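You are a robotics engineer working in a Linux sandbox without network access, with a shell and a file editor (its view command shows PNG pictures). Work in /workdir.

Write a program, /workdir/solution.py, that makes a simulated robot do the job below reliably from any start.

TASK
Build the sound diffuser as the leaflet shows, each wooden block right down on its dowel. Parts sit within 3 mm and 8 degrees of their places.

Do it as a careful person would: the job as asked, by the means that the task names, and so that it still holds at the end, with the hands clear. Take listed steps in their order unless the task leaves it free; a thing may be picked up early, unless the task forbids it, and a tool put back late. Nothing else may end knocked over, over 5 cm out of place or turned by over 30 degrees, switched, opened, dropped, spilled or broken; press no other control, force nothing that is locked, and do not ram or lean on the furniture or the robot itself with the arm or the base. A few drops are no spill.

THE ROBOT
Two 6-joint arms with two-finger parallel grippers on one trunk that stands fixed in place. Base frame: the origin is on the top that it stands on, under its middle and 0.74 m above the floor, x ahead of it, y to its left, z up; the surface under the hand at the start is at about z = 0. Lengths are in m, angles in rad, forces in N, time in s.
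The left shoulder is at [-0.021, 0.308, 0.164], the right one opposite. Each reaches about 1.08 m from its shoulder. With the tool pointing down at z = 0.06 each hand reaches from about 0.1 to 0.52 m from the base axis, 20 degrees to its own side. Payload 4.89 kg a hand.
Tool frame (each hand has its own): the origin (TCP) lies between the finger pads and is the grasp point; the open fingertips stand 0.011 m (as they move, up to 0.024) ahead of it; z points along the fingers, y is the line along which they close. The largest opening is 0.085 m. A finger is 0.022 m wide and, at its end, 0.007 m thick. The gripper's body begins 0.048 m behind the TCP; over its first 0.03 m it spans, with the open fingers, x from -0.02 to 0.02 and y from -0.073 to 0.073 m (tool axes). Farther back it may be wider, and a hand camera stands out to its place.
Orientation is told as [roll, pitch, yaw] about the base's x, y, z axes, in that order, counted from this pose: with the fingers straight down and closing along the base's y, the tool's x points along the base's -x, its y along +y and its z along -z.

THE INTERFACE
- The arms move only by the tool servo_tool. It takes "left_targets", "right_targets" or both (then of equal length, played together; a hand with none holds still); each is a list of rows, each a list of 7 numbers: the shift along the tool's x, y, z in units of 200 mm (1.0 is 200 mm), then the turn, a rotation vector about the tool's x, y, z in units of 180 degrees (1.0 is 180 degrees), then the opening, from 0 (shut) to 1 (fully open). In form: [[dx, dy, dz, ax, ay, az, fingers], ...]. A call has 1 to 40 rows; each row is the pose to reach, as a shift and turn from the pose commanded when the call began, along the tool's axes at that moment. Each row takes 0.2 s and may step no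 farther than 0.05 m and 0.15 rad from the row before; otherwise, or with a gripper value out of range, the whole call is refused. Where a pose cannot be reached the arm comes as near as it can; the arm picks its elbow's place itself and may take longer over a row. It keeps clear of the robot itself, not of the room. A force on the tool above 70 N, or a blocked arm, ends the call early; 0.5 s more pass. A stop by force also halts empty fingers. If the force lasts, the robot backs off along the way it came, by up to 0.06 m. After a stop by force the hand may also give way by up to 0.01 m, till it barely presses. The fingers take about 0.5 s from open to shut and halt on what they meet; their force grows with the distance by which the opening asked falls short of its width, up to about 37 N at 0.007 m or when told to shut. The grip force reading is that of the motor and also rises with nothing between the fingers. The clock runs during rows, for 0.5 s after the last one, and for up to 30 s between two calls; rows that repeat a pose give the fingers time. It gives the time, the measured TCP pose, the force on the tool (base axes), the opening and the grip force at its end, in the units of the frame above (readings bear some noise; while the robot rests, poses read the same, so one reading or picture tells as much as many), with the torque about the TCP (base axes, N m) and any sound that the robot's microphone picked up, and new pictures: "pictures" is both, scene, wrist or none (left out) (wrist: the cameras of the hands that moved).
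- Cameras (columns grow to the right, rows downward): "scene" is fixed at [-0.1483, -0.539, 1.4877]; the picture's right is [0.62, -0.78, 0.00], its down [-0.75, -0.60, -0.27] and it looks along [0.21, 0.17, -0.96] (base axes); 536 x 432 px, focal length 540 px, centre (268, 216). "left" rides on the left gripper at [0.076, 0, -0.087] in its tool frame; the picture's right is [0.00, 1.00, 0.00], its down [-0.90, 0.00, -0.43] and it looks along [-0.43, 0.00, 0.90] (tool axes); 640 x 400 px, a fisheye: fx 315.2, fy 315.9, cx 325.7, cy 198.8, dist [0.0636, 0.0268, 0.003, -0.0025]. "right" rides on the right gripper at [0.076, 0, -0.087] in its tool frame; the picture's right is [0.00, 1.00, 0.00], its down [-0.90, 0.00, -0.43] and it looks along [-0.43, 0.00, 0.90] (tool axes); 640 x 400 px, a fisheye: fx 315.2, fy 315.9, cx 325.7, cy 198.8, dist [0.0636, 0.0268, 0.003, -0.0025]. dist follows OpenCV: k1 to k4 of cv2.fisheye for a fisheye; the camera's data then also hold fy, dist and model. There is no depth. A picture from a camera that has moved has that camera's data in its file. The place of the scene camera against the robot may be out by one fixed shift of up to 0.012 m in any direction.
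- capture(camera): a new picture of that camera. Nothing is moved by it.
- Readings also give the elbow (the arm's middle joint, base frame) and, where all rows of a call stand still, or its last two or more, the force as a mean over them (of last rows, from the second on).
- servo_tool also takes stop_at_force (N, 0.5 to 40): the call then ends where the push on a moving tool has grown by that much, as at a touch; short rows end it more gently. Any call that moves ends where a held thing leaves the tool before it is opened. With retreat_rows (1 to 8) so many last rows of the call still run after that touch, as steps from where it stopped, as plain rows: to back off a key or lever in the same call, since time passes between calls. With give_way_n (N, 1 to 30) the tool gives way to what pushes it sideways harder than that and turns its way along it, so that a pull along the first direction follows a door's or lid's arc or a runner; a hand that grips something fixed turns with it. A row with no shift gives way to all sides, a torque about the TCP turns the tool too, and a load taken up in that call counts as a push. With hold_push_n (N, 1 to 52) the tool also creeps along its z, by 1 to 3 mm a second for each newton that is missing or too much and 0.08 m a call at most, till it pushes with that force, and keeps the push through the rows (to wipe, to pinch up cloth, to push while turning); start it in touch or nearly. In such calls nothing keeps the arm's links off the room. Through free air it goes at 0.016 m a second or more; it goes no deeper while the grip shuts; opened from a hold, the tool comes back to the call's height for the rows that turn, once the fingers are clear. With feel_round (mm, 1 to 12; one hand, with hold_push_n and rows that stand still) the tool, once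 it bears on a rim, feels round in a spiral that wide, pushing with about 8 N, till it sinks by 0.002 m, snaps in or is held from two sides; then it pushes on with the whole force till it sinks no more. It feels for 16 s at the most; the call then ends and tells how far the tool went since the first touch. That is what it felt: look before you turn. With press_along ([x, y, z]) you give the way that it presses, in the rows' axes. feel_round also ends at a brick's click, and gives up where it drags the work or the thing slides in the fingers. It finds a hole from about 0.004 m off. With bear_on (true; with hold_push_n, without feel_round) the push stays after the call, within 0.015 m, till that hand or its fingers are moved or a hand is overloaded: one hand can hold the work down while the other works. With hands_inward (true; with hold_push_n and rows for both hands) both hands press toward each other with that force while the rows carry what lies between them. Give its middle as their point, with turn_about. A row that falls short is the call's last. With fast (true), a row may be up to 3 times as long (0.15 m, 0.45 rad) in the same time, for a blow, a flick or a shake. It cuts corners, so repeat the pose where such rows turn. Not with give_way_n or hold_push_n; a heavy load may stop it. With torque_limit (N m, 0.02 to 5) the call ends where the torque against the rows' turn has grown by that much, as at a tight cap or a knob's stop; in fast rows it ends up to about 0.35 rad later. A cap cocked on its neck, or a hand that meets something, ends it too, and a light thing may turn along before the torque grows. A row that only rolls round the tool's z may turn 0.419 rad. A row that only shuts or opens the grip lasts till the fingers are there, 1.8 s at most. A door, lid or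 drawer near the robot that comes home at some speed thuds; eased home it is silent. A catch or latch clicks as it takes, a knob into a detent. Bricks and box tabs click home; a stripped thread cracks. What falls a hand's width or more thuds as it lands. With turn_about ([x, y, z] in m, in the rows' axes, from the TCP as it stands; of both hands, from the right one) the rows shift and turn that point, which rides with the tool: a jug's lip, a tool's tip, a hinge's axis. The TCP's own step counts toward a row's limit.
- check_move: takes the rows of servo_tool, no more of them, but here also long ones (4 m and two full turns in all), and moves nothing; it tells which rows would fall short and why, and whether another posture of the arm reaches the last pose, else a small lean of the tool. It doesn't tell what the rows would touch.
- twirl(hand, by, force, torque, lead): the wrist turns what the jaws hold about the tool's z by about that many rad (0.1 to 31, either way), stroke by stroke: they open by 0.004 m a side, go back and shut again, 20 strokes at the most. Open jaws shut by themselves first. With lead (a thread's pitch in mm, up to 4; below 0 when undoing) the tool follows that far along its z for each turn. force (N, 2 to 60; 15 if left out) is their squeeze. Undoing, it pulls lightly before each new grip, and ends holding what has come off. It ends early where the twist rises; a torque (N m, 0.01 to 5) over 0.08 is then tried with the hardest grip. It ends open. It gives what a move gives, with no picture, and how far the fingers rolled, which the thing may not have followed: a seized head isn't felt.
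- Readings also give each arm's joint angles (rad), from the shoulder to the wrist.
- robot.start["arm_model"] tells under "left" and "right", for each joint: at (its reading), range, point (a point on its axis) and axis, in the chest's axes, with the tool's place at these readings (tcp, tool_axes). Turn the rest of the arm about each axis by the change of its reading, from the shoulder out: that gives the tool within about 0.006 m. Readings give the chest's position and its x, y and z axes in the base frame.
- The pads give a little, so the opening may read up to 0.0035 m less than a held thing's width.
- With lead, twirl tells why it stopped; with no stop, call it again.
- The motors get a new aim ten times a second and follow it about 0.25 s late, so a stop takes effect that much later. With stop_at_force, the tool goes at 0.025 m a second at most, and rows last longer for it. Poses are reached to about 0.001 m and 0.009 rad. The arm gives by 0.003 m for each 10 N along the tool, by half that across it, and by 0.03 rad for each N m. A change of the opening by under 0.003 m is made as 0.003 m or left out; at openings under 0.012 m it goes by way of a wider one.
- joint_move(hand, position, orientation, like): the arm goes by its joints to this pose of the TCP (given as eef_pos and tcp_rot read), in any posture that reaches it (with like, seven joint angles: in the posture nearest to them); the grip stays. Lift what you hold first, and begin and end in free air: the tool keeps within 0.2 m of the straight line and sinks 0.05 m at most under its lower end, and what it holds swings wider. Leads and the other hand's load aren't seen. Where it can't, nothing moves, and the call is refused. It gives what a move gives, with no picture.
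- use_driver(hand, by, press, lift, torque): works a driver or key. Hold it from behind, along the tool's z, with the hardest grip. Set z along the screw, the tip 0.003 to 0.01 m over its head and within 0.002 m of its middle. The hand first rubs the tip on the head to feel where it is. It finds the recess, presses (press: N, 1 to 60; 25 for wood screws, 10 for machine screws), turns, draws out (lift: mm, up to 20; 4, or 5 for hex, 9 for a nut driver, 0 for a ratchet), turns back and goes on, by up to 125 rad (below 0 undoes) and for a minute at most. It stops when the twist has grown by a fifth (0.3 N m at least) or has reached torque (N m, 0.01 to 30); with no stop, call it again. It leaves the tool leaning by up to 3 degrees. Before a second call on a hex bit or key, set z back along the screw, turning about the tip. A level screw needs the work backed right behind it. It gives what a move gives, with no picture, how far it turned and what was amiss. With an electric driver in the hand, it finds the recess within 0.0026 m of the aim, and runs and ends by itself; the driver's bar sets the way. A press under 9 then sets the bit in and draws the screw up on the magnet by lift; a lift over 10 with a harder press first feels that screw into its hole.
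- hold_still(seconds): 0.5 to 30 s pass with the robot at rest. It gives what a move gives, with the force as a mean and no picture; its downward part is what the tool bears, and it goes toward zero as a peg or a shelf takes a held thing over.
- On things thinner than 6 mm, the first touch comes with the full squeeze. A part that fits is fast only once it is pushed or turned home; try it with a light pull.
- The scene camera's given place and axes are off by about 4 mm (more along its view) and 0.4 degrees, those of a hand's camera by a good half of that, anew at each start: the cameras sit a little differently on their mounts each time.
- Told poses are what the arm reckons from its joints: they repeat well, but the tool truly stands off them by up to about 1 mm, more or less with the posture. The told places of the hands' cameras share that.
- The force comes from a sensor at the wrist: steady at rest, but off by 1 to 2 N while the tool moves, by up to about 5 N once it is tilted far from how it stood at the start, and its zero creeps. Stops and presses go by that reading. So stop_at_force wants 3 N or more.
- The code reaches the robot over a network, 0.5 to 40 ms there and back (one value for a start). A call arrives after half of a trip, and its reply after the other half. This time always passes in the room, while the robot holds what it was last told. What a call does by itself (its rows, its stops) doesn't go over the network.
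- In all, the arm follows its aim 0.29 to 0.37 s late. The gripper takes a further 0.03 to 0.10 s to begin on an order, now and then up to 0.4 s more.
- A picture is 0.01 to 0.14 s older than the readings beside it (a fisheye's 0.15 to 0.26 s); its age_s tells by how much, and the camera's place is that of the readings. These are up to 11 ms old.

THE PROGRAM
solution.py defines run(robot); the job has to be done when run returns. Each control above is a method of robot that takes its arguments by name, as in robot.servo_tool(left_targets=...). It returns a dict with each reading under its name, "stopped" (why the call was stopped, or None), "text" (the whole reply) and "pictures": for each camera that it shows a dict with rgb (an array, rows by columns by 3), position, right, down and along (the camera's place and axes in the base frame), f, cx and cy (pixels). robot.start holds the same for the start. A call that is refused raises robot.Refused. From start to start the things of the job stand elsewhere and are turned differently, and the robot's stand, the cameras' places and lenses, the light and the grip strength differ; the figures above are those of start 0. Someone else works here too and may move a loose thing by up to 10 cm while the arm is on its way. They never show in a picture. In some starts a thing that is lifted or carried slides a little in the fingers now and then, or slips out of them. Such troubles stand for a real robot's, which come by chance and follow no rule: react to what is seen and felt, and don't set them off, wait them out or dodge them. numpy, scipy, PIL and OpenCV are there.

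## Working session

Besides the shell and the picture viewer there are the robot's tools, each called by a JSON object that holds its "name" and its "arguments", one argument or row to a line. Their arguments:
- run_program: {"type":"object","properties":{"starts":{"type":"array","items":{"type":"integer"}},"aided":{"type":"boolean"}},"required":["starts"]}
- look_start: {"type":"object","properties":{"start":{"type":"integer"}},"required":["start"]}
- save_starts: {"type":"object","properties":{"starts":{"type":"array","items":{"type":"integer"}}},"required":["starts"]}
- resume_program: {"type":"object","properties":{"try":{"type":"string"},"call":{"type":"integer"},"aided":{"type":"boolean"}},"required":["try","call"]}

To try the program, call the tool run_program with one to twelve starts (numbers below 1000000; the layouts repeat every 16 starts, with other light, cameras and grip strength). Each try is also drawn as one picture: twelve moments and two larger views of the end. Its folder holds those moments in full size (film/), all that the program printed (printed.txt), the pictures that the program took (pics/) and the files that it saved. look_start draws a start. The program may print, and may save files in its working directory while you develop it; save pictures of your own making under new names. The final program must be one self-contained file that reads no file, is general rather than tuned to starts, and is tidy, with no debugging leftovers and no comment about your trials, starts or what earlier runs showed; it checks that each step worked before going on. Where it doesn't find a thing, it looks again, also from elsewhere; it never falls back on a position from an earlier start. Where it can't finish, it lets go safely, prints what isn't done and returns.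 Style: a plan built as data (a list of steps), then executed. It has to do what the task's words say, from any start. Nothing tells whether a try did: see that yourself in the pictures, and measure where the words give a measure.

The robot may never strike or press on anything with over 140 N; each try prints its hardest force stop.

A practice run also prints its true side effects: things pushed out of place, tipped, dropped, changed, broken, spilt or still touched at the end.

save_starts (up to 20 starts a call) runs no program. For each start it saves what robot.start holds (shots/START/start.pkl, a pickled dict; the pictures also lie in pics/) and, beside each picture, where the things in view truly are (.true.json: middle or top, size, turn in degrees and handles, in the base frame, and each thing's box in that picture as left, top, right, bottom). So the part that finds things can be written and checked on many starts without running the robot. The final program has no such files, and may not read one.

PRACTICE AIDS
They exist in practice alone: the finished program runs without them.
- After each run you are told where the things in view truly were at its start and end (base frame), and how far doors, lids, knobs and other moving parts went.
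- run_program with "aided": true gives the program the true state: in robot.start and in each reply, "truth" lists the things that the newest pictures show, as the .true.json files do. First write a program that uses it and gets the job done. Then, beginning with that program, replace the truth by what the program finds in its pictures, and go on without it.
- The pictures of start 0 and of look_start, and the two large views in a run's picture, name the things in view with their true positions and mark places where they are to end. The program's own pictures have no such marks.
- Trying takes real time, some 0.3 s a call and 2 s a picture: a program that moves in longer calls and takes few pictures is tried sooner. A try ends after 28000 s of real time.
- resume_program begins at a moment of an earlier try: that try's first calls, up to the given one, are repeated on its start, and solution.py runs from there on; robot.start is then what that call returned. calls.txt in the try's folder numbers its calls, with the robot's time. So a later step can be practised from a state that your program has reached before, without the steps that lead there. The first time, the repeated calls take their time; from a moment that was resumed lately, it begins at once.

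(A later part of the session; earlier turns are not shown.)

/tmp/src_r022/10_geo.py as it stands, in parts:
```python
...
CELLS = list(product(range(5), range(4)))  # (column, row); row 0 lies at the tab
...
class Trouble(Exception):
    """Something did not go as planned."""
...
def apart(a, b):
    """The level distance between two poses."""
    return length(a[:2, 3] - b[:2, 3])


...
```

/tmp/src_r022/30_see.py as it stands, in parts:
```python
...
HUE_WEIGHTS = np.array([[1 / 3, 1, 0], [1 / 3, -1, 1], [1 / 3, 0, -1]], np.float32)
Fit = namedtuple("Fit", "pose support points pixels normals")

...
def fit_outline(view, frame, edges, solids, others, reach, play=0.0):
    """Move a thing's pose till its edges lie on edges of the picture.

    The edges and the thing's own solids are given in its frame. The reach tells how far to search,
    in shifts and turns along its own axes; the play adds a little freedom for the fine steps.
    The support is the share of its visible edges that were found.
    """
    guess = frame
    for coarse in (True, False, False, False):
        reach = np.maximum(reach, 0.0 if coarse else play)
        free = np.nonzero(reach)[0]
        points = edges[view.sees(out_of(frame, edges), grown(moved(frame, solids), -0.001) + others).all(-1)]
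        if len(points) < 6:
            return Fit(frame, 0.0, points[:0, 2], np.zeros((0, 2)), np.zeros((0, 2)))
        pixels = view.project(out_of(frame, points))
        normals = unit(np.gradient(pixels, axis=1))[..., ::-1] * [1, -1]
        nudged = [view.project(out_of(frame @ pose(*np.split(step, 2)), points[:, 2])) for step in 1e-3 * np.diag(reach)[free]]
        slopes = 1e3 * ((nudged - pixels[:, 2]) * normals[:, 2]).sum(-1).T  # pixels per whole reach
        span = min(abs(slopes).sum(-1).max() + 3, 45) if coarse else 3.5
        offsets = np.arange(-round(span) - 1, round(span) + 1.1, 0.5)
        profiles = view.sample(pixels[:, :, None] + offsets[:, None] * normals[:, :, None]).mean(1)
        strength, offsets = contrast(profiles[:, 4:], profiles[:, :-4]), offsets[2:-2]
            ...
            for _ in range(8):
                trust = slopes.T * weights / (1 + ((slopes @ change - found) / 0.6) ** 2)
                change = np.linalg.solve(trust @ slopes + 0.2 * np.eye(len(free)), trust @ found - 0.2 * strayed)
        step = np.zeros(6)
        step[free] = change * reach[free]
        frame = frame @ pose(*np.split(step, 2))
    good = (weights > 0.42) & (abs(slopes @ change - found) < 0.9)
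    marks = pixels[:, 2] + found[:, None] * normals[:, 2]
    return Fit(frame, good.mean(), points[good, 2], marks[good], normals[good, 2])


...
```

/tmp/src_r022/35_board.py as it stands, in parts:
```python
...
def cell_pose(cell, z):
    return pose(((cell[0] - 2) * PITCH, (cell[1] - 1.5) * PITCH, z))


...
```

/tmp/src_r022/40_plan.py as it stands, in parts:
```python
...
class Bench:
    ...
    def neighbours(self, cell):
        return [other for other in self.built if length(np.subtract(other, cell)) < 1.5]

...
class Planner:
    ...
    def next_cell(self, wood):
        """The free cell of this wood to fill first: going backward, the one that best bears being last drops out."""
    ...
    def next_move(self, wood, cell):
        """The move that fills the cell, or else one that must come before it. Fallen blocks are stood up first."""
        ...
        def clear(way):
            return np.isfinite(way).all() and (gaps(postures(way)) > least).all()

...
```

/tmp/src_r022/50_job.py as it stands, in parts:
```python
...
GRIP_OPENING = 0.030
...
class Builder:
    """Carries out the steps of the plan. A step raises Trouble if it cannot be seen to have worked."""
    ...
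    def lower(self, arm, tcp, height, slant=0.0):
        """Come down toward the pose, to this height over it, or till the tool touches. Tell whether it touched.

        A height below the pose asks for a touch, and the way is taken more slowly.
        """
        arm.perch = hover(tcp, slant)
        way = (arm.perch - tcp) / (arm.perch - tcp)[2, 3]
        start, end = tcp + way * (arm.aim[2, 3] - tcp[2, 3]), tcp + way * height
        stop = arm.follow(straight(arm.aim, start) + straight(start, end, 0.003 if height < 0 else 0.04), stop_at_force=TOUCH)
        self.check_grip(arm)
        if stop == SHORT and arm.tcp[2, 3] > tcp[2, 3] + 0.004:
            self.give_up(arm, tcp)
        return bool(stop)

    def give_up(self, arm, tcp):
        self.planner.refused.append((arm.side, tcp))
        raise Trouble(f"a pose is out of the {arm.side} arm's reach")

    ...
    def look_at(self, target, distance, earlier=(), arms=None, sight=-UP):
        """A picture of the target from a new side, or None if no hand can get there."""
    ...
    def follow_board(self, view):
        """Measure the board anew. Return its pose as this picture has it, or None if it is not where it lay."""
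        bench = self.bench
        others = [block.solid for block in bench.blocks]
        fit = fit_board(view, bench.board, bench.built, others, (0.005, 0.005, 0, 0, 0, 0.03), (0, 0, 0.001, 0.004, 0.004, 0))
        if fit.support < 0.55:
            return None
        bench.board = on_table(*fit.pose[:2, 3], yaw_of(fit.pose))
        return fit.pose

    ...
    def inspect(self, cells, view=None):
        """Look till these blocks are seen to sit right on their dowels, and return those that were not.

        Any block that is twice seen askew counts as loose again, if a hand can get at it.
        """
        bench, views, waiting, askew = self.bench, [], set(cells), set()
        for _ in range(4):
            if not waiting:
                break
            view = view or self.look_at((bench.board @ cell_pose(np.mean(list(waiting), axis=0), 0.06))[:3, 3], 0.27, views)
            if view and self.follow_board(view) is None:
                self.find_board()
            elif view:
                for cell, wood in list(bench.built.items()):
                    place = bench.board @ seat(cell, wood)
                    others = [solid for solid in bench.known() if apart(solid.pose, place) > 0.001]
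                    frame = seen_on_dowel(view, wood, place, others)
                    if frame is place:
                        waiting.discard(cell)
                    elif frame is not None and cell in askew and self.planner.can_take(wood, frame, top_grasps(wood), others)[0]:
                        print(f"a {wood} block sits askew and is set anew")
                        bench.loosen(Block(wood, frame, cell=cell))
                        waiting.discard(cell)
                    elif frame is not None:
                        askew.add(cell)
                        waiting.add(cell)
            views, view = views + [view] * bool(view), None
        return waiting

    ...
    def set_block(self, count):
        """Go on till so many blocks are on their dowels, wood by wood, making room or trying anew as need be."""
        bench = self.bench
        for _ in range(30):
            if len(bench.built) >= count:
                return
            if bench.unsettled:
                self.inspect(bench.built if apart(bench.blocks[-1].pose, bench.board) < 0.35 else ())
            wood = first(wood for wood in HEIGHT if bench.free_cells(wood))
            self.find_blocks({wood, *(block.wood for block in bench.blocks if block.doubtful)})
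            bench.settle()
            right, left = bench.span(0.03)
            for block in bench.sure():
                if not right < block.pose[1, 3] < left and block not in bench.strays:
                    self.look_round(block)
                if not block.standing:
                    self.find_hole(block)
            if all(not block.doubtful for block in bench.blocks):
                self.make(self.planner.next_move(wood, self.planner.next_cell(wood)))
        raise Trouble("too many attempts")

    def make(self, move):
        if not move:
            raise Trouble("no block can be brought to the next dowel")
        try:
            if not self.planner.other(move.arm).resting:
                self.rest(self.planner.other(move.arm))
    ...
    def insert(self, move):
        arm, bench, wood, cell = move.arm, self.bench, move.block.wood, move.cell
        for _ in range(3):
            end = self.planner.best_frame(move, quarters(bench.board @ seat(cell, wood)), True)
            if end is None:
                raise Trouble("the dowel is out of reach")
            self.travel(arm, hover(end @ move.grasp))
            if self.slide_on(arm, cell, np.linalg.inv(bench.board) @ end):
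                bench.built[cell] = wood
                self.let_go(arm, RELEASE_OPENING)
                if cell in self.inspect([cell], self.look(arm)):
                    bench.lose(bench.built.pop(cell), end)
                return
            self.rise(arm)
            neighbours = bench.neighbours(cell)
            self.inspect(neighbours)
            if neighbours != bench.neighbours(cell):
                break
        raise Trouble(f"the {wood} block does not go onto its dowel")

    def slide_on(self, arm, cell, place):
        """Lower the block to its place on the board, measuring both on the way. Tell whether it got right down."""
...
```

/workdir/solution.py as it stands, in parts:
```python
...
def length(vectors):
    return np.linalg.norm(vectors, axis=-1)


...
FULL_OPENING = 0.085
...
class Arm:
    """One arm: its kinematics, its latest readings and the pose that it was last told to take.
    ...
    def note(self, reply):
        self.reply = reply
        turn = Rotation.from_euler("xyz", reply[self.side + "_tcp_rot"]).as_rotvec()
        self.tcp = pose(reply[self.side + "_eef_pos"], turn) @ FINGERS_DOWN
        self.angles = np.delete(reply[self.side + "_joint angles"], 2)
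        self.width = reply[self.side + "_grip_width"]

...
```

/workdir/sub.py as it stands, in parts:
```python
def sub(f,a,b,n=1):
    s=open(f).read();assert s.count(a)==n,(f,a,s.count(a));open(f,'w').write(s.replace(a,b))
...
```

View /workdir/v/a.png

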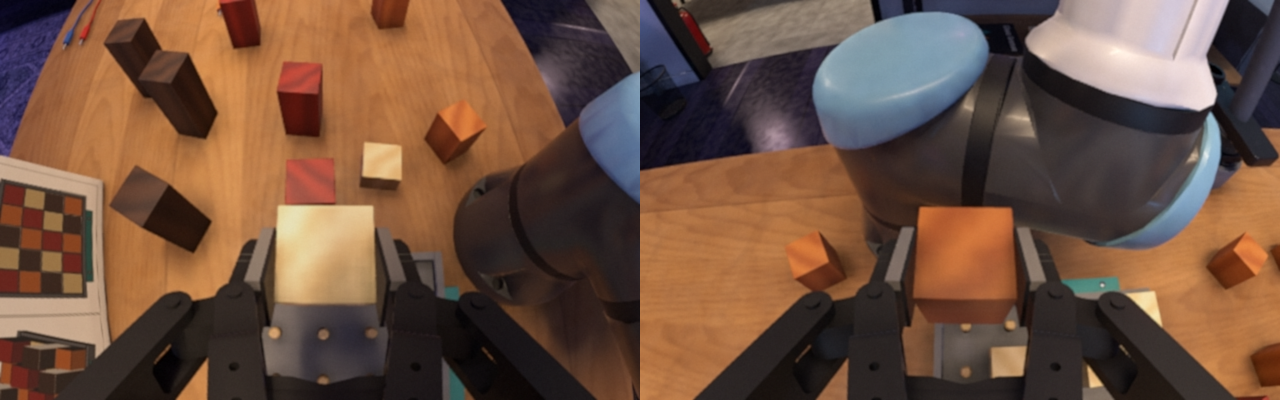

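```bash
cd /workdir; python3 - <<'E'
import re,glob,collections
import numpy as np
# board fits during insertion: points vs. result
rows=[]
for f in sorted(glob.glob('runs/02[012]_start*/log.txt')):
    L=open(f).read().split('\n');last=[]
    for i,l in enumerate(L):
        if 'fit_board' in l:
            s,n=l.split()[-2:];last.append((float(s),int(n)))
        if 'lower True h -0.0050' in l:
            dz=float(l.split('dz')[1].split()[0]);rows.append((last[-2],last[-1],dz))
n1=np.array([r[0][1] for r in rows]);n2=np.array([r[1][1] for r in rows]);dz=np.array([r[2] for r in rows]);s1=np.array([r[0][0] for r in rows]);s2=np.array([r[1][0] for r in rows])
print(len(rows),np.percentile(n1,[0,1,5,10,50]),np.percentile(n2,[0,1,5,10,50]),np.percentile(s1,[0,1,5,50]),np.percentile(s2,[0,1,5,50]))
for lo,hi in((0,15),(15,30),(30,60),(60,120),(120,999)):
    m=(n2>=lo)&(n2<hi);print(lo,hi,m.sum(),(dz[m]>5).mean().round(2) if m.any() else '')
E
python3 - <<'E'
from sub import *
f='src/30_see.py'
sub(f,'"pose support points pixels normals"','"pose support missed points pixels normals"')
sub(f,"return Fit(frame, 0.0, points[:0, 2]","return Fit(frame, 0.0, 0, points[:0, 2]")
sub(f,"return Fit(frame, good.mean(), points[good, 2]","return Fit(frame, good.mean(), (~good).sum(), points[good, 2]")
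sub(f,"    The support is the share of its visible edges that were found.","    The support is the share of the visible pieces of its edges that were found; the others were missed.")
f='src/50_job.py'
sub(f,'''        """Measure the board anew. Return its pose as this picture has it, or None if it is not where it lay."""
''','''        """Measure the board anew, if enough of it is in sight. Return its pose, or None if it is not where it lay."""
''')
sub(f,"""        if fit.support < 0.55:
            return None
        bench.board =""","""        if fit.support < 0.55 or len(fit.points) < 12:
            return None if fit.missed > 15 else bench.board
        bench.board =""")
sub(f,"""        for _ in range(4):
            if not waiting:
                break
            view = view or self.look_at((bench.board @ cell_pose(np.mean(list(waiting), axis=0), 0.06))[:3, 3], 0.27, views)
""","""        for _ in range(4):
            middle = bench.board @ cell_pose(np.mean(list(waiting or CELLS), axis=0), 0.06)
            view = view or self.look_at(middle[:3, 3], 0.27, views)
""")
sub(f,"""            views, view = views + [view] * bool(view), None
""","""            if not waiting:
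                break
            views, view = views + [view] * bool(view), None
""")
sub(f,"""            if bench.unsettled:
                self.inspect(bench.built if apart(bench.blocks[-1].pose, bench.board) < 0.35 else ())
""","""            if bench.unsettled and apart(bench.blocks[-1].pose, bench.board) < 0.35:
                self.inspect(bench.built)
""")
sub(f,"""            if neighbours != bench.neighbours(cell):
                break
        raise Trouble(f"the {wood} block does not go onto its dowel")
""","""            if neighbours != bench.neighbours(cell):
                raise Trouble(f"another block kept the {wood} block from its dowel")
        self.planner.refused.append((arm.side, end @ move.grasp))
        raise Trouble(f"the {wood} block does not go onto its dowel")
""")
sub(f,"""                self.make(self.planner.next_move(wood, self.planner.next_cell(wood)))
        raise Trouble("too many attempts")

    def make(self, move):
        if not move:
            raise Trouble("no block can be brought to the next dowel")
        try:
""","""                self.make(self.choose(wood))
        raise Trouble("too many attempts")

    def choose(self, wood):
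        \"\"\"The next move toward setting a block of this wood. Poses that failed get another try if nothing else is left.\"\"\"
        planner = self.planner
        move = planner.next_move(wood, planner.next_cell(wood))
        if not move and planner.refused:
            planner.refused.clear()
            return self.choose(wood)
        if not move:
            raise Trouble("no block can be brought to the next dowel")
        return move

    def make(self, move):
        try:
""")
E
grep -n "Fit(" src/[0-9]*.py | head; python3 lg.py 022 | cut -c1-200 | head -40
```

```text
586 [  8.   36.4  61.5  72.  114. ] [24.   41.85 52.   60.   96.  ] [0.76 0.79 0.83 0.9 ] [0.7  0.73 0.79 0.9 ]
0 15 0 
15 30 1 0.0
30 60 57 0.3
60 120 402 0.14
120 999 126 0.08
src/30_see.py:128:            return Fit(frame, 0.0, 0, points[:0, 2], np.zeros((0, 2)), np.zeros((0, 2)))
src/30_see.py:151:    return Fit(frame, good.mean(), (~good).sum(), points[good, 2], marks[good], normals[good, 2])
022_start80 m m m,F-1.4 m,DROP m,F-2.0 c>,[ 0.7  0.6 -2.9 -0.  -0.   3. ],SLID[0.7 0.6 -2.9 mm -0 -0 3 mrad] m,F-2.8 c c,[ 0.7  0.  -4.1  1.  -5.   1. ],SLID[0.7 0.0 -4.1 mm 1 -5 1 mrad] c c c p p p p
022_start81 m m m,F-2.9 m c> m>,[ -0.6   0.7  -0.5  -0.  -50.   -0. ] m,[ -1.4  -0.3   0.5   0.  227.    0. ],[   1.1   -0.3    0.5    0.  -244.    -0. ],[  -3.4   -0.1    8.1   -0.  -169.     0. ],s0
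022_start82 m,F-1.8 m,F-1.6 m p>,DROP c>,[ -4.7   0.5   0.4   0.  253.   -0. ],[   4.5    0.5    0.3    0.  -242.     0. ],s0.43,s0.43,s0.62,s0.58 m,s0.52,[ -2.7  -0.7  -3.1   0.  205.   -0. ],SLID[-2
022_start83 m,! m m,[ -1.8  -0.2   1.2  -0.  250.   -0. ],s0.37,s0.41,s0.52,s0.55,s0.62,s0.45 m,s0.55,s0.53,[   1.3   -0.1    0.8    0.  -261.    -0. ],s0.45,s0.43,s0.54,s0.54 m m> m c c,F0.0 c c c p 
022_start84 m,F0.7 m m,F-1.2 m,DROP m~> m~> m mL,s0.62,s0.66,s0.58,s0.58,s0.62,s0.63,[-6.1 -1.4 10.3  0.   7.   0. ],s0.56,s0.53,[ 0.8  0.6 -2.1 -0.  13.   4. ],F0.7 c c c c c,! c> c,! c,[ 0.6 -0.8 -3
022_start85 m m m,[  0.    0.2  -2.    0.  -10.   -0. ],F-1.8 m m c c,s0.49,[  2.6   0.6  -3.5  -0.  -74.   -0. ],SLID[2.6 0.6 -3.4 mm 0 -75 -1 mrad] c c c p p p,[  4.1   0.6  -1.3  -3.  -40.    5. ],
022_start86 m m m mL m,! p> m,! m> m c c c c c,F-0.9 p p,F-0.1 p p p w w w w,ASKEW w 1170.4 END cpu 122
022_start87 m m m,[-0.5  0.5 -2.6 -0.   2.   4. ] m m~>,[ 0.9  1.1  2.  -1.   1.   3. ] m m c c,F-0.3 c,DROP c~>,! p>,DROP c~>,[ -0.4   1.2  -4.8   0.  -23.    0. ],SLID[-0.3 1.1 -4.9 mm 2 -1 -4 mrad]
022_start88 m,F0.4 m m m m c c,[ -3.3  -0.2   1.   -0.  237.    0. ],[   5.3   -0.2    1.4   -0.  -254.    -0. ],s0.53,s0.56,s0.39,s0.39,[ -4.7  -0.2   0.9  -0.  243.   -0. ],[   3.9   -0.3    1.     
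022_start89 m,F-0.3 m,[ -1.8  -0.3   0.1   0.  237.    0. ],[   1.2   -0.2    0.     0.  -230.    -0. ],[  -7.2   -0.5   -6.7   -0.  -135.     0. ],s0.47,s0.32,s0.43 mL,[-0.1  0.9 -2.4  0.  15.  -1. ]
022_start90 m m m,F-0.1 c> m m c,F-0.1 c c c c> c p p p p p> w> w> w> p,NOSEAT w w w w w 1366.7 END cpu 118
022_start91 m m,F-4.2 m m,[-1.9 -0.4  1.2 -1.   8.   5. ],F-3.5 c> p> m c c c c c,! w> c p p p,F-0.5 p w> w> w> p,F-0.9 w,F-2.0 w w w w 1422.2 END cpu 141
```

```bash
cd /workdir; grep -H "ASKEW\|waiting {" runs/02[12]_start*/log.txt | cut -c6-190; grep -c CLUTTER runs/022_start*/log.txt | grep -v ":0"; grep -h "CLUTTER\|DRAG\|UNBUILD" runs/02[12]_start*/log.txt | cut -c1-170; n=$(grep -n "waiting {" runs/022_start90/log.txt | head -1 | cut -d: -f1); sed -n "$((n-14)),$((n+14))p" runs/022_start90/log.txt | cut -c1-190
```

```text
021_start66/log.txt:1872.0    seat 19 waiting {(1, 1), (4, 2)}
021_start66/log.txt:1954.3    seat 20 waiting {(3, 1), (0, 0)}
021_start68/log.txt:1099.8    ASKEW cherry (0.2754 -0.4138 0.0455 y-83.0) [-2.1 -2.0 8.4 mm 0 0 -2 mrad]
021_start74/log.txt:1554.5    seat 20 waiting {(0, 2)}
022_start83/log.txt:1329.8    seat 20 waiting {(4, 0), (4, 2)}
022_start85/log.txt:1639.3    seat 20 waiting {(3, 1)}
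022_start86/log.txt:1090.5    ASKEW walnut (0.2325 0.0218 0.0705 y-85.7) [-0.7 -0.9 -11.3 mm 0 0 -146 mrad]
022_start89/log.txt:1243.2    seat 20 waiting {(1, 1)}
022_start90/log.txt:1091.5    seat [(1, 3), (0, 2)] waiting {(0, 2), (1, 3)}
 378.5 PICK right maple m (0.111 -0.533 0.015 z1.00) m0.86/d0.32/p1.2 lean 0.60 -> None (0.0709 -0.6020 0.0150 y68.1) z1 DRAG  slant -0.05
 409.7 PICK right maple m (0.111 -0.532 0.015 z1.00) m0.80/d0.34/p1.0 lean 0.60 -> None (0.0710 -0.6013 0.0150 y67.9) z1 DRAG  slant -0.05
 391.8 PICK right maple m (0.109 -0.532 0.015 z1.00) m0.78/d0.44/p1.2 lean 0.60 -> None (0.0692 -0.6015 0.0150 y67.7) z1 DRAG  slant -0.05
1056.9     fit_board [0.3 -0.2 0.1 mm 1 -3 2 mrad] 0.93 116
1062.4    lower False h -0.0050 dz 0.1 [-0.5 0.2 0.1 mm 2 2 -2 mrad] [-0.9, -0.4, 7.1]
1069.9     fit_block [-0.2 -0.7 0.4 mm -1 -2 -0 mrad] 0.95 41
1069.9   view 118 right (0.3024 -0.4543 0.3100 y179.8) cpu 99
1069.9     fit_board [0.2 -0.1 0.3 mm -1 -1 -3 mrad] 0.94 66
1075.3     fit_block [-0.3 0.3 -0.2 mm -2 9 1 mrad] 1.00 43
1075.3   view 119 right (0.2331 -0.3973 0.2135 y-90.1) cpu 100
1075.3     fit_board [-0.2 0.2 -0.1 mm -4 -4 2 mrad] 0.99 150
1085.8     fit_block [0.3 0.6 0.1 mm 1 2 -2 mrad] 1.00 43
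1085.8   view 120 right (0.2732 -0.3830 0.3038 y60.2) cpu 100
1085.8     fit_board [-0.1 0.6 0.9 mm -2 -1 -3 mrad] 0.97 100
1091.5     fit_block [0.1 -0.8 0.7 mm 1 -4 -1 mrad] 0.95 41
1091.5   view 121 right (0.2816 -0.4821 0.2132 y149.7) cpu 100
1091.5     fit_board [0.6 -1.3 -0.3 mm 1 -0 1 mrad] 0.89 40
1091.5    seat [(1, 3), (0, 2)] waiting {(0, 2), (1, 3)}
1096.9     fit_block [0.1 0.3 -0.9 mm 0 -7 2 mrad] 1.00 43
1096.9   view 122 right (0.2157 -0.4257 0.2460 y82.1) cpu 101
1096.9     fit_board [-0.8 1.0 0.1 mm 0 -3 2 mrad] 0.99 151
1102.1     fit_block [-0.2 0.2 -0.2 mm 0 2 -0 mrad] 0.95 41
1102.1   view 123 right (0.2140 -0.4243 0.1662 y82.1) cpu 101
1102.1     fit_board [0.4 -0.3 0.1 mm 2 -2 1 mrad] 0.96 120
1107.6    lower True h -0.0050 dz 0.2 [-0.2 0.0 -0.1 mm 2 -1 -3 mrad] [-0.4, -0.7, 1.1]
1111.1   view 124 right (0.2142 -0.4244 0.2459 y82.1) cpu 101
1111.1     fit_board [-0.1 0.2 0.2 mm 0 -2 -1 mrad] 0.98 191
1111.1    seat [(0, 3)] waiting set()
1111.1   planned walnut (3, 0) 0.30 cpu 105
1111.1 PICK right walnut w (0.087 -0.179 0.053 z1.00) m0.00/d0.29/p1.2 lean 0.20 -> (3, 0) (0.3220 -0.5722 0.0705 y-97.8) z1   slant 0.0
1120.7   view 125 right (0.0839 -0.1788 0.2527 y-179.7) cpu 105
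1127.1   view 126 right (0.0857 -0.1789 0.1443 y-179.7) cpu 105
```

```bash
cd /workdir; python3 - <<'E'
from sub import *
f='src/50_job.py'
sub(f,"""            self.give_up(arm, tcp)
        return bool(stop)
""","""            self.give_up(arm, tcp)
        return bool(stop) or arm.tcp[2, 3] > end[2, 3] + 0.003
""")
E
cat > src/drops.py <<'E'


# ---- practice harness: lets go of blocks on purpose, to exercise the recovery (aided runs only)
RND=[None];PLAN=[None]
_pick=Builder.pick
def pick(s,m):
    if RND[0] is None: RND[0]=np.random.default_rng(int(abs(s.bench.board[0,3])*1e7)%100000)
    r=RND[0];PLAN[0]=r.choice(['rise','travel','board' if m.cell else 'travel'],p=[.35,.35,.3]) if r.random()<.24 else None
    _pick(s,m)
Builder.pick=pick
_follow=Arm.follow
def follow(s,tcps,opening=None,**o):
    import sys
    names=[];f=sys._getframe()
    while f: names.append(f.f_code.co_name);f=f.f_back
    ph='board' if 'slide_on' in names and 'lower' in names else 'rise' if 'rise' in names else 'travel' if 'travel' in names else None
    if s.load and ph and ph==PLAN[0] and len(tcps)>1:
        PLAN[0]=None;r=RND[0];k=r.integers(1,min(len(tcps),30)) if ph!='board' else r.integers(0,2)
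        part=tcps[:k+3];rows=s.rows(part,s.opening)
        n=next((n for n,row in enumerate(rows) if length(row[3:6])>.8),None)
        if n is None:
            if ph=='board': part=part[:k+1];rows=rows[:k+1]
            for row in rows[k:]: row[6]=.05/FULL_OPENING
            s.note(s.robot.servo_tool(**{s.side+'_targets':rows}));s.aim=part[-1]
            L('FORCED',ph);_follow(s,[s.aim]*2,GRIP_OPENING)
            return 'the held thing left the tool'
    return _follow(s,tcps,opening,**o)
Arm.follow=follow
E
./build.sh src/dbg.py src/drops.py; python3 -c "import ast;ast.parse(open('solution.py').read())"; cp -r src /tmp/src_r023
```

```text
(no output)
```

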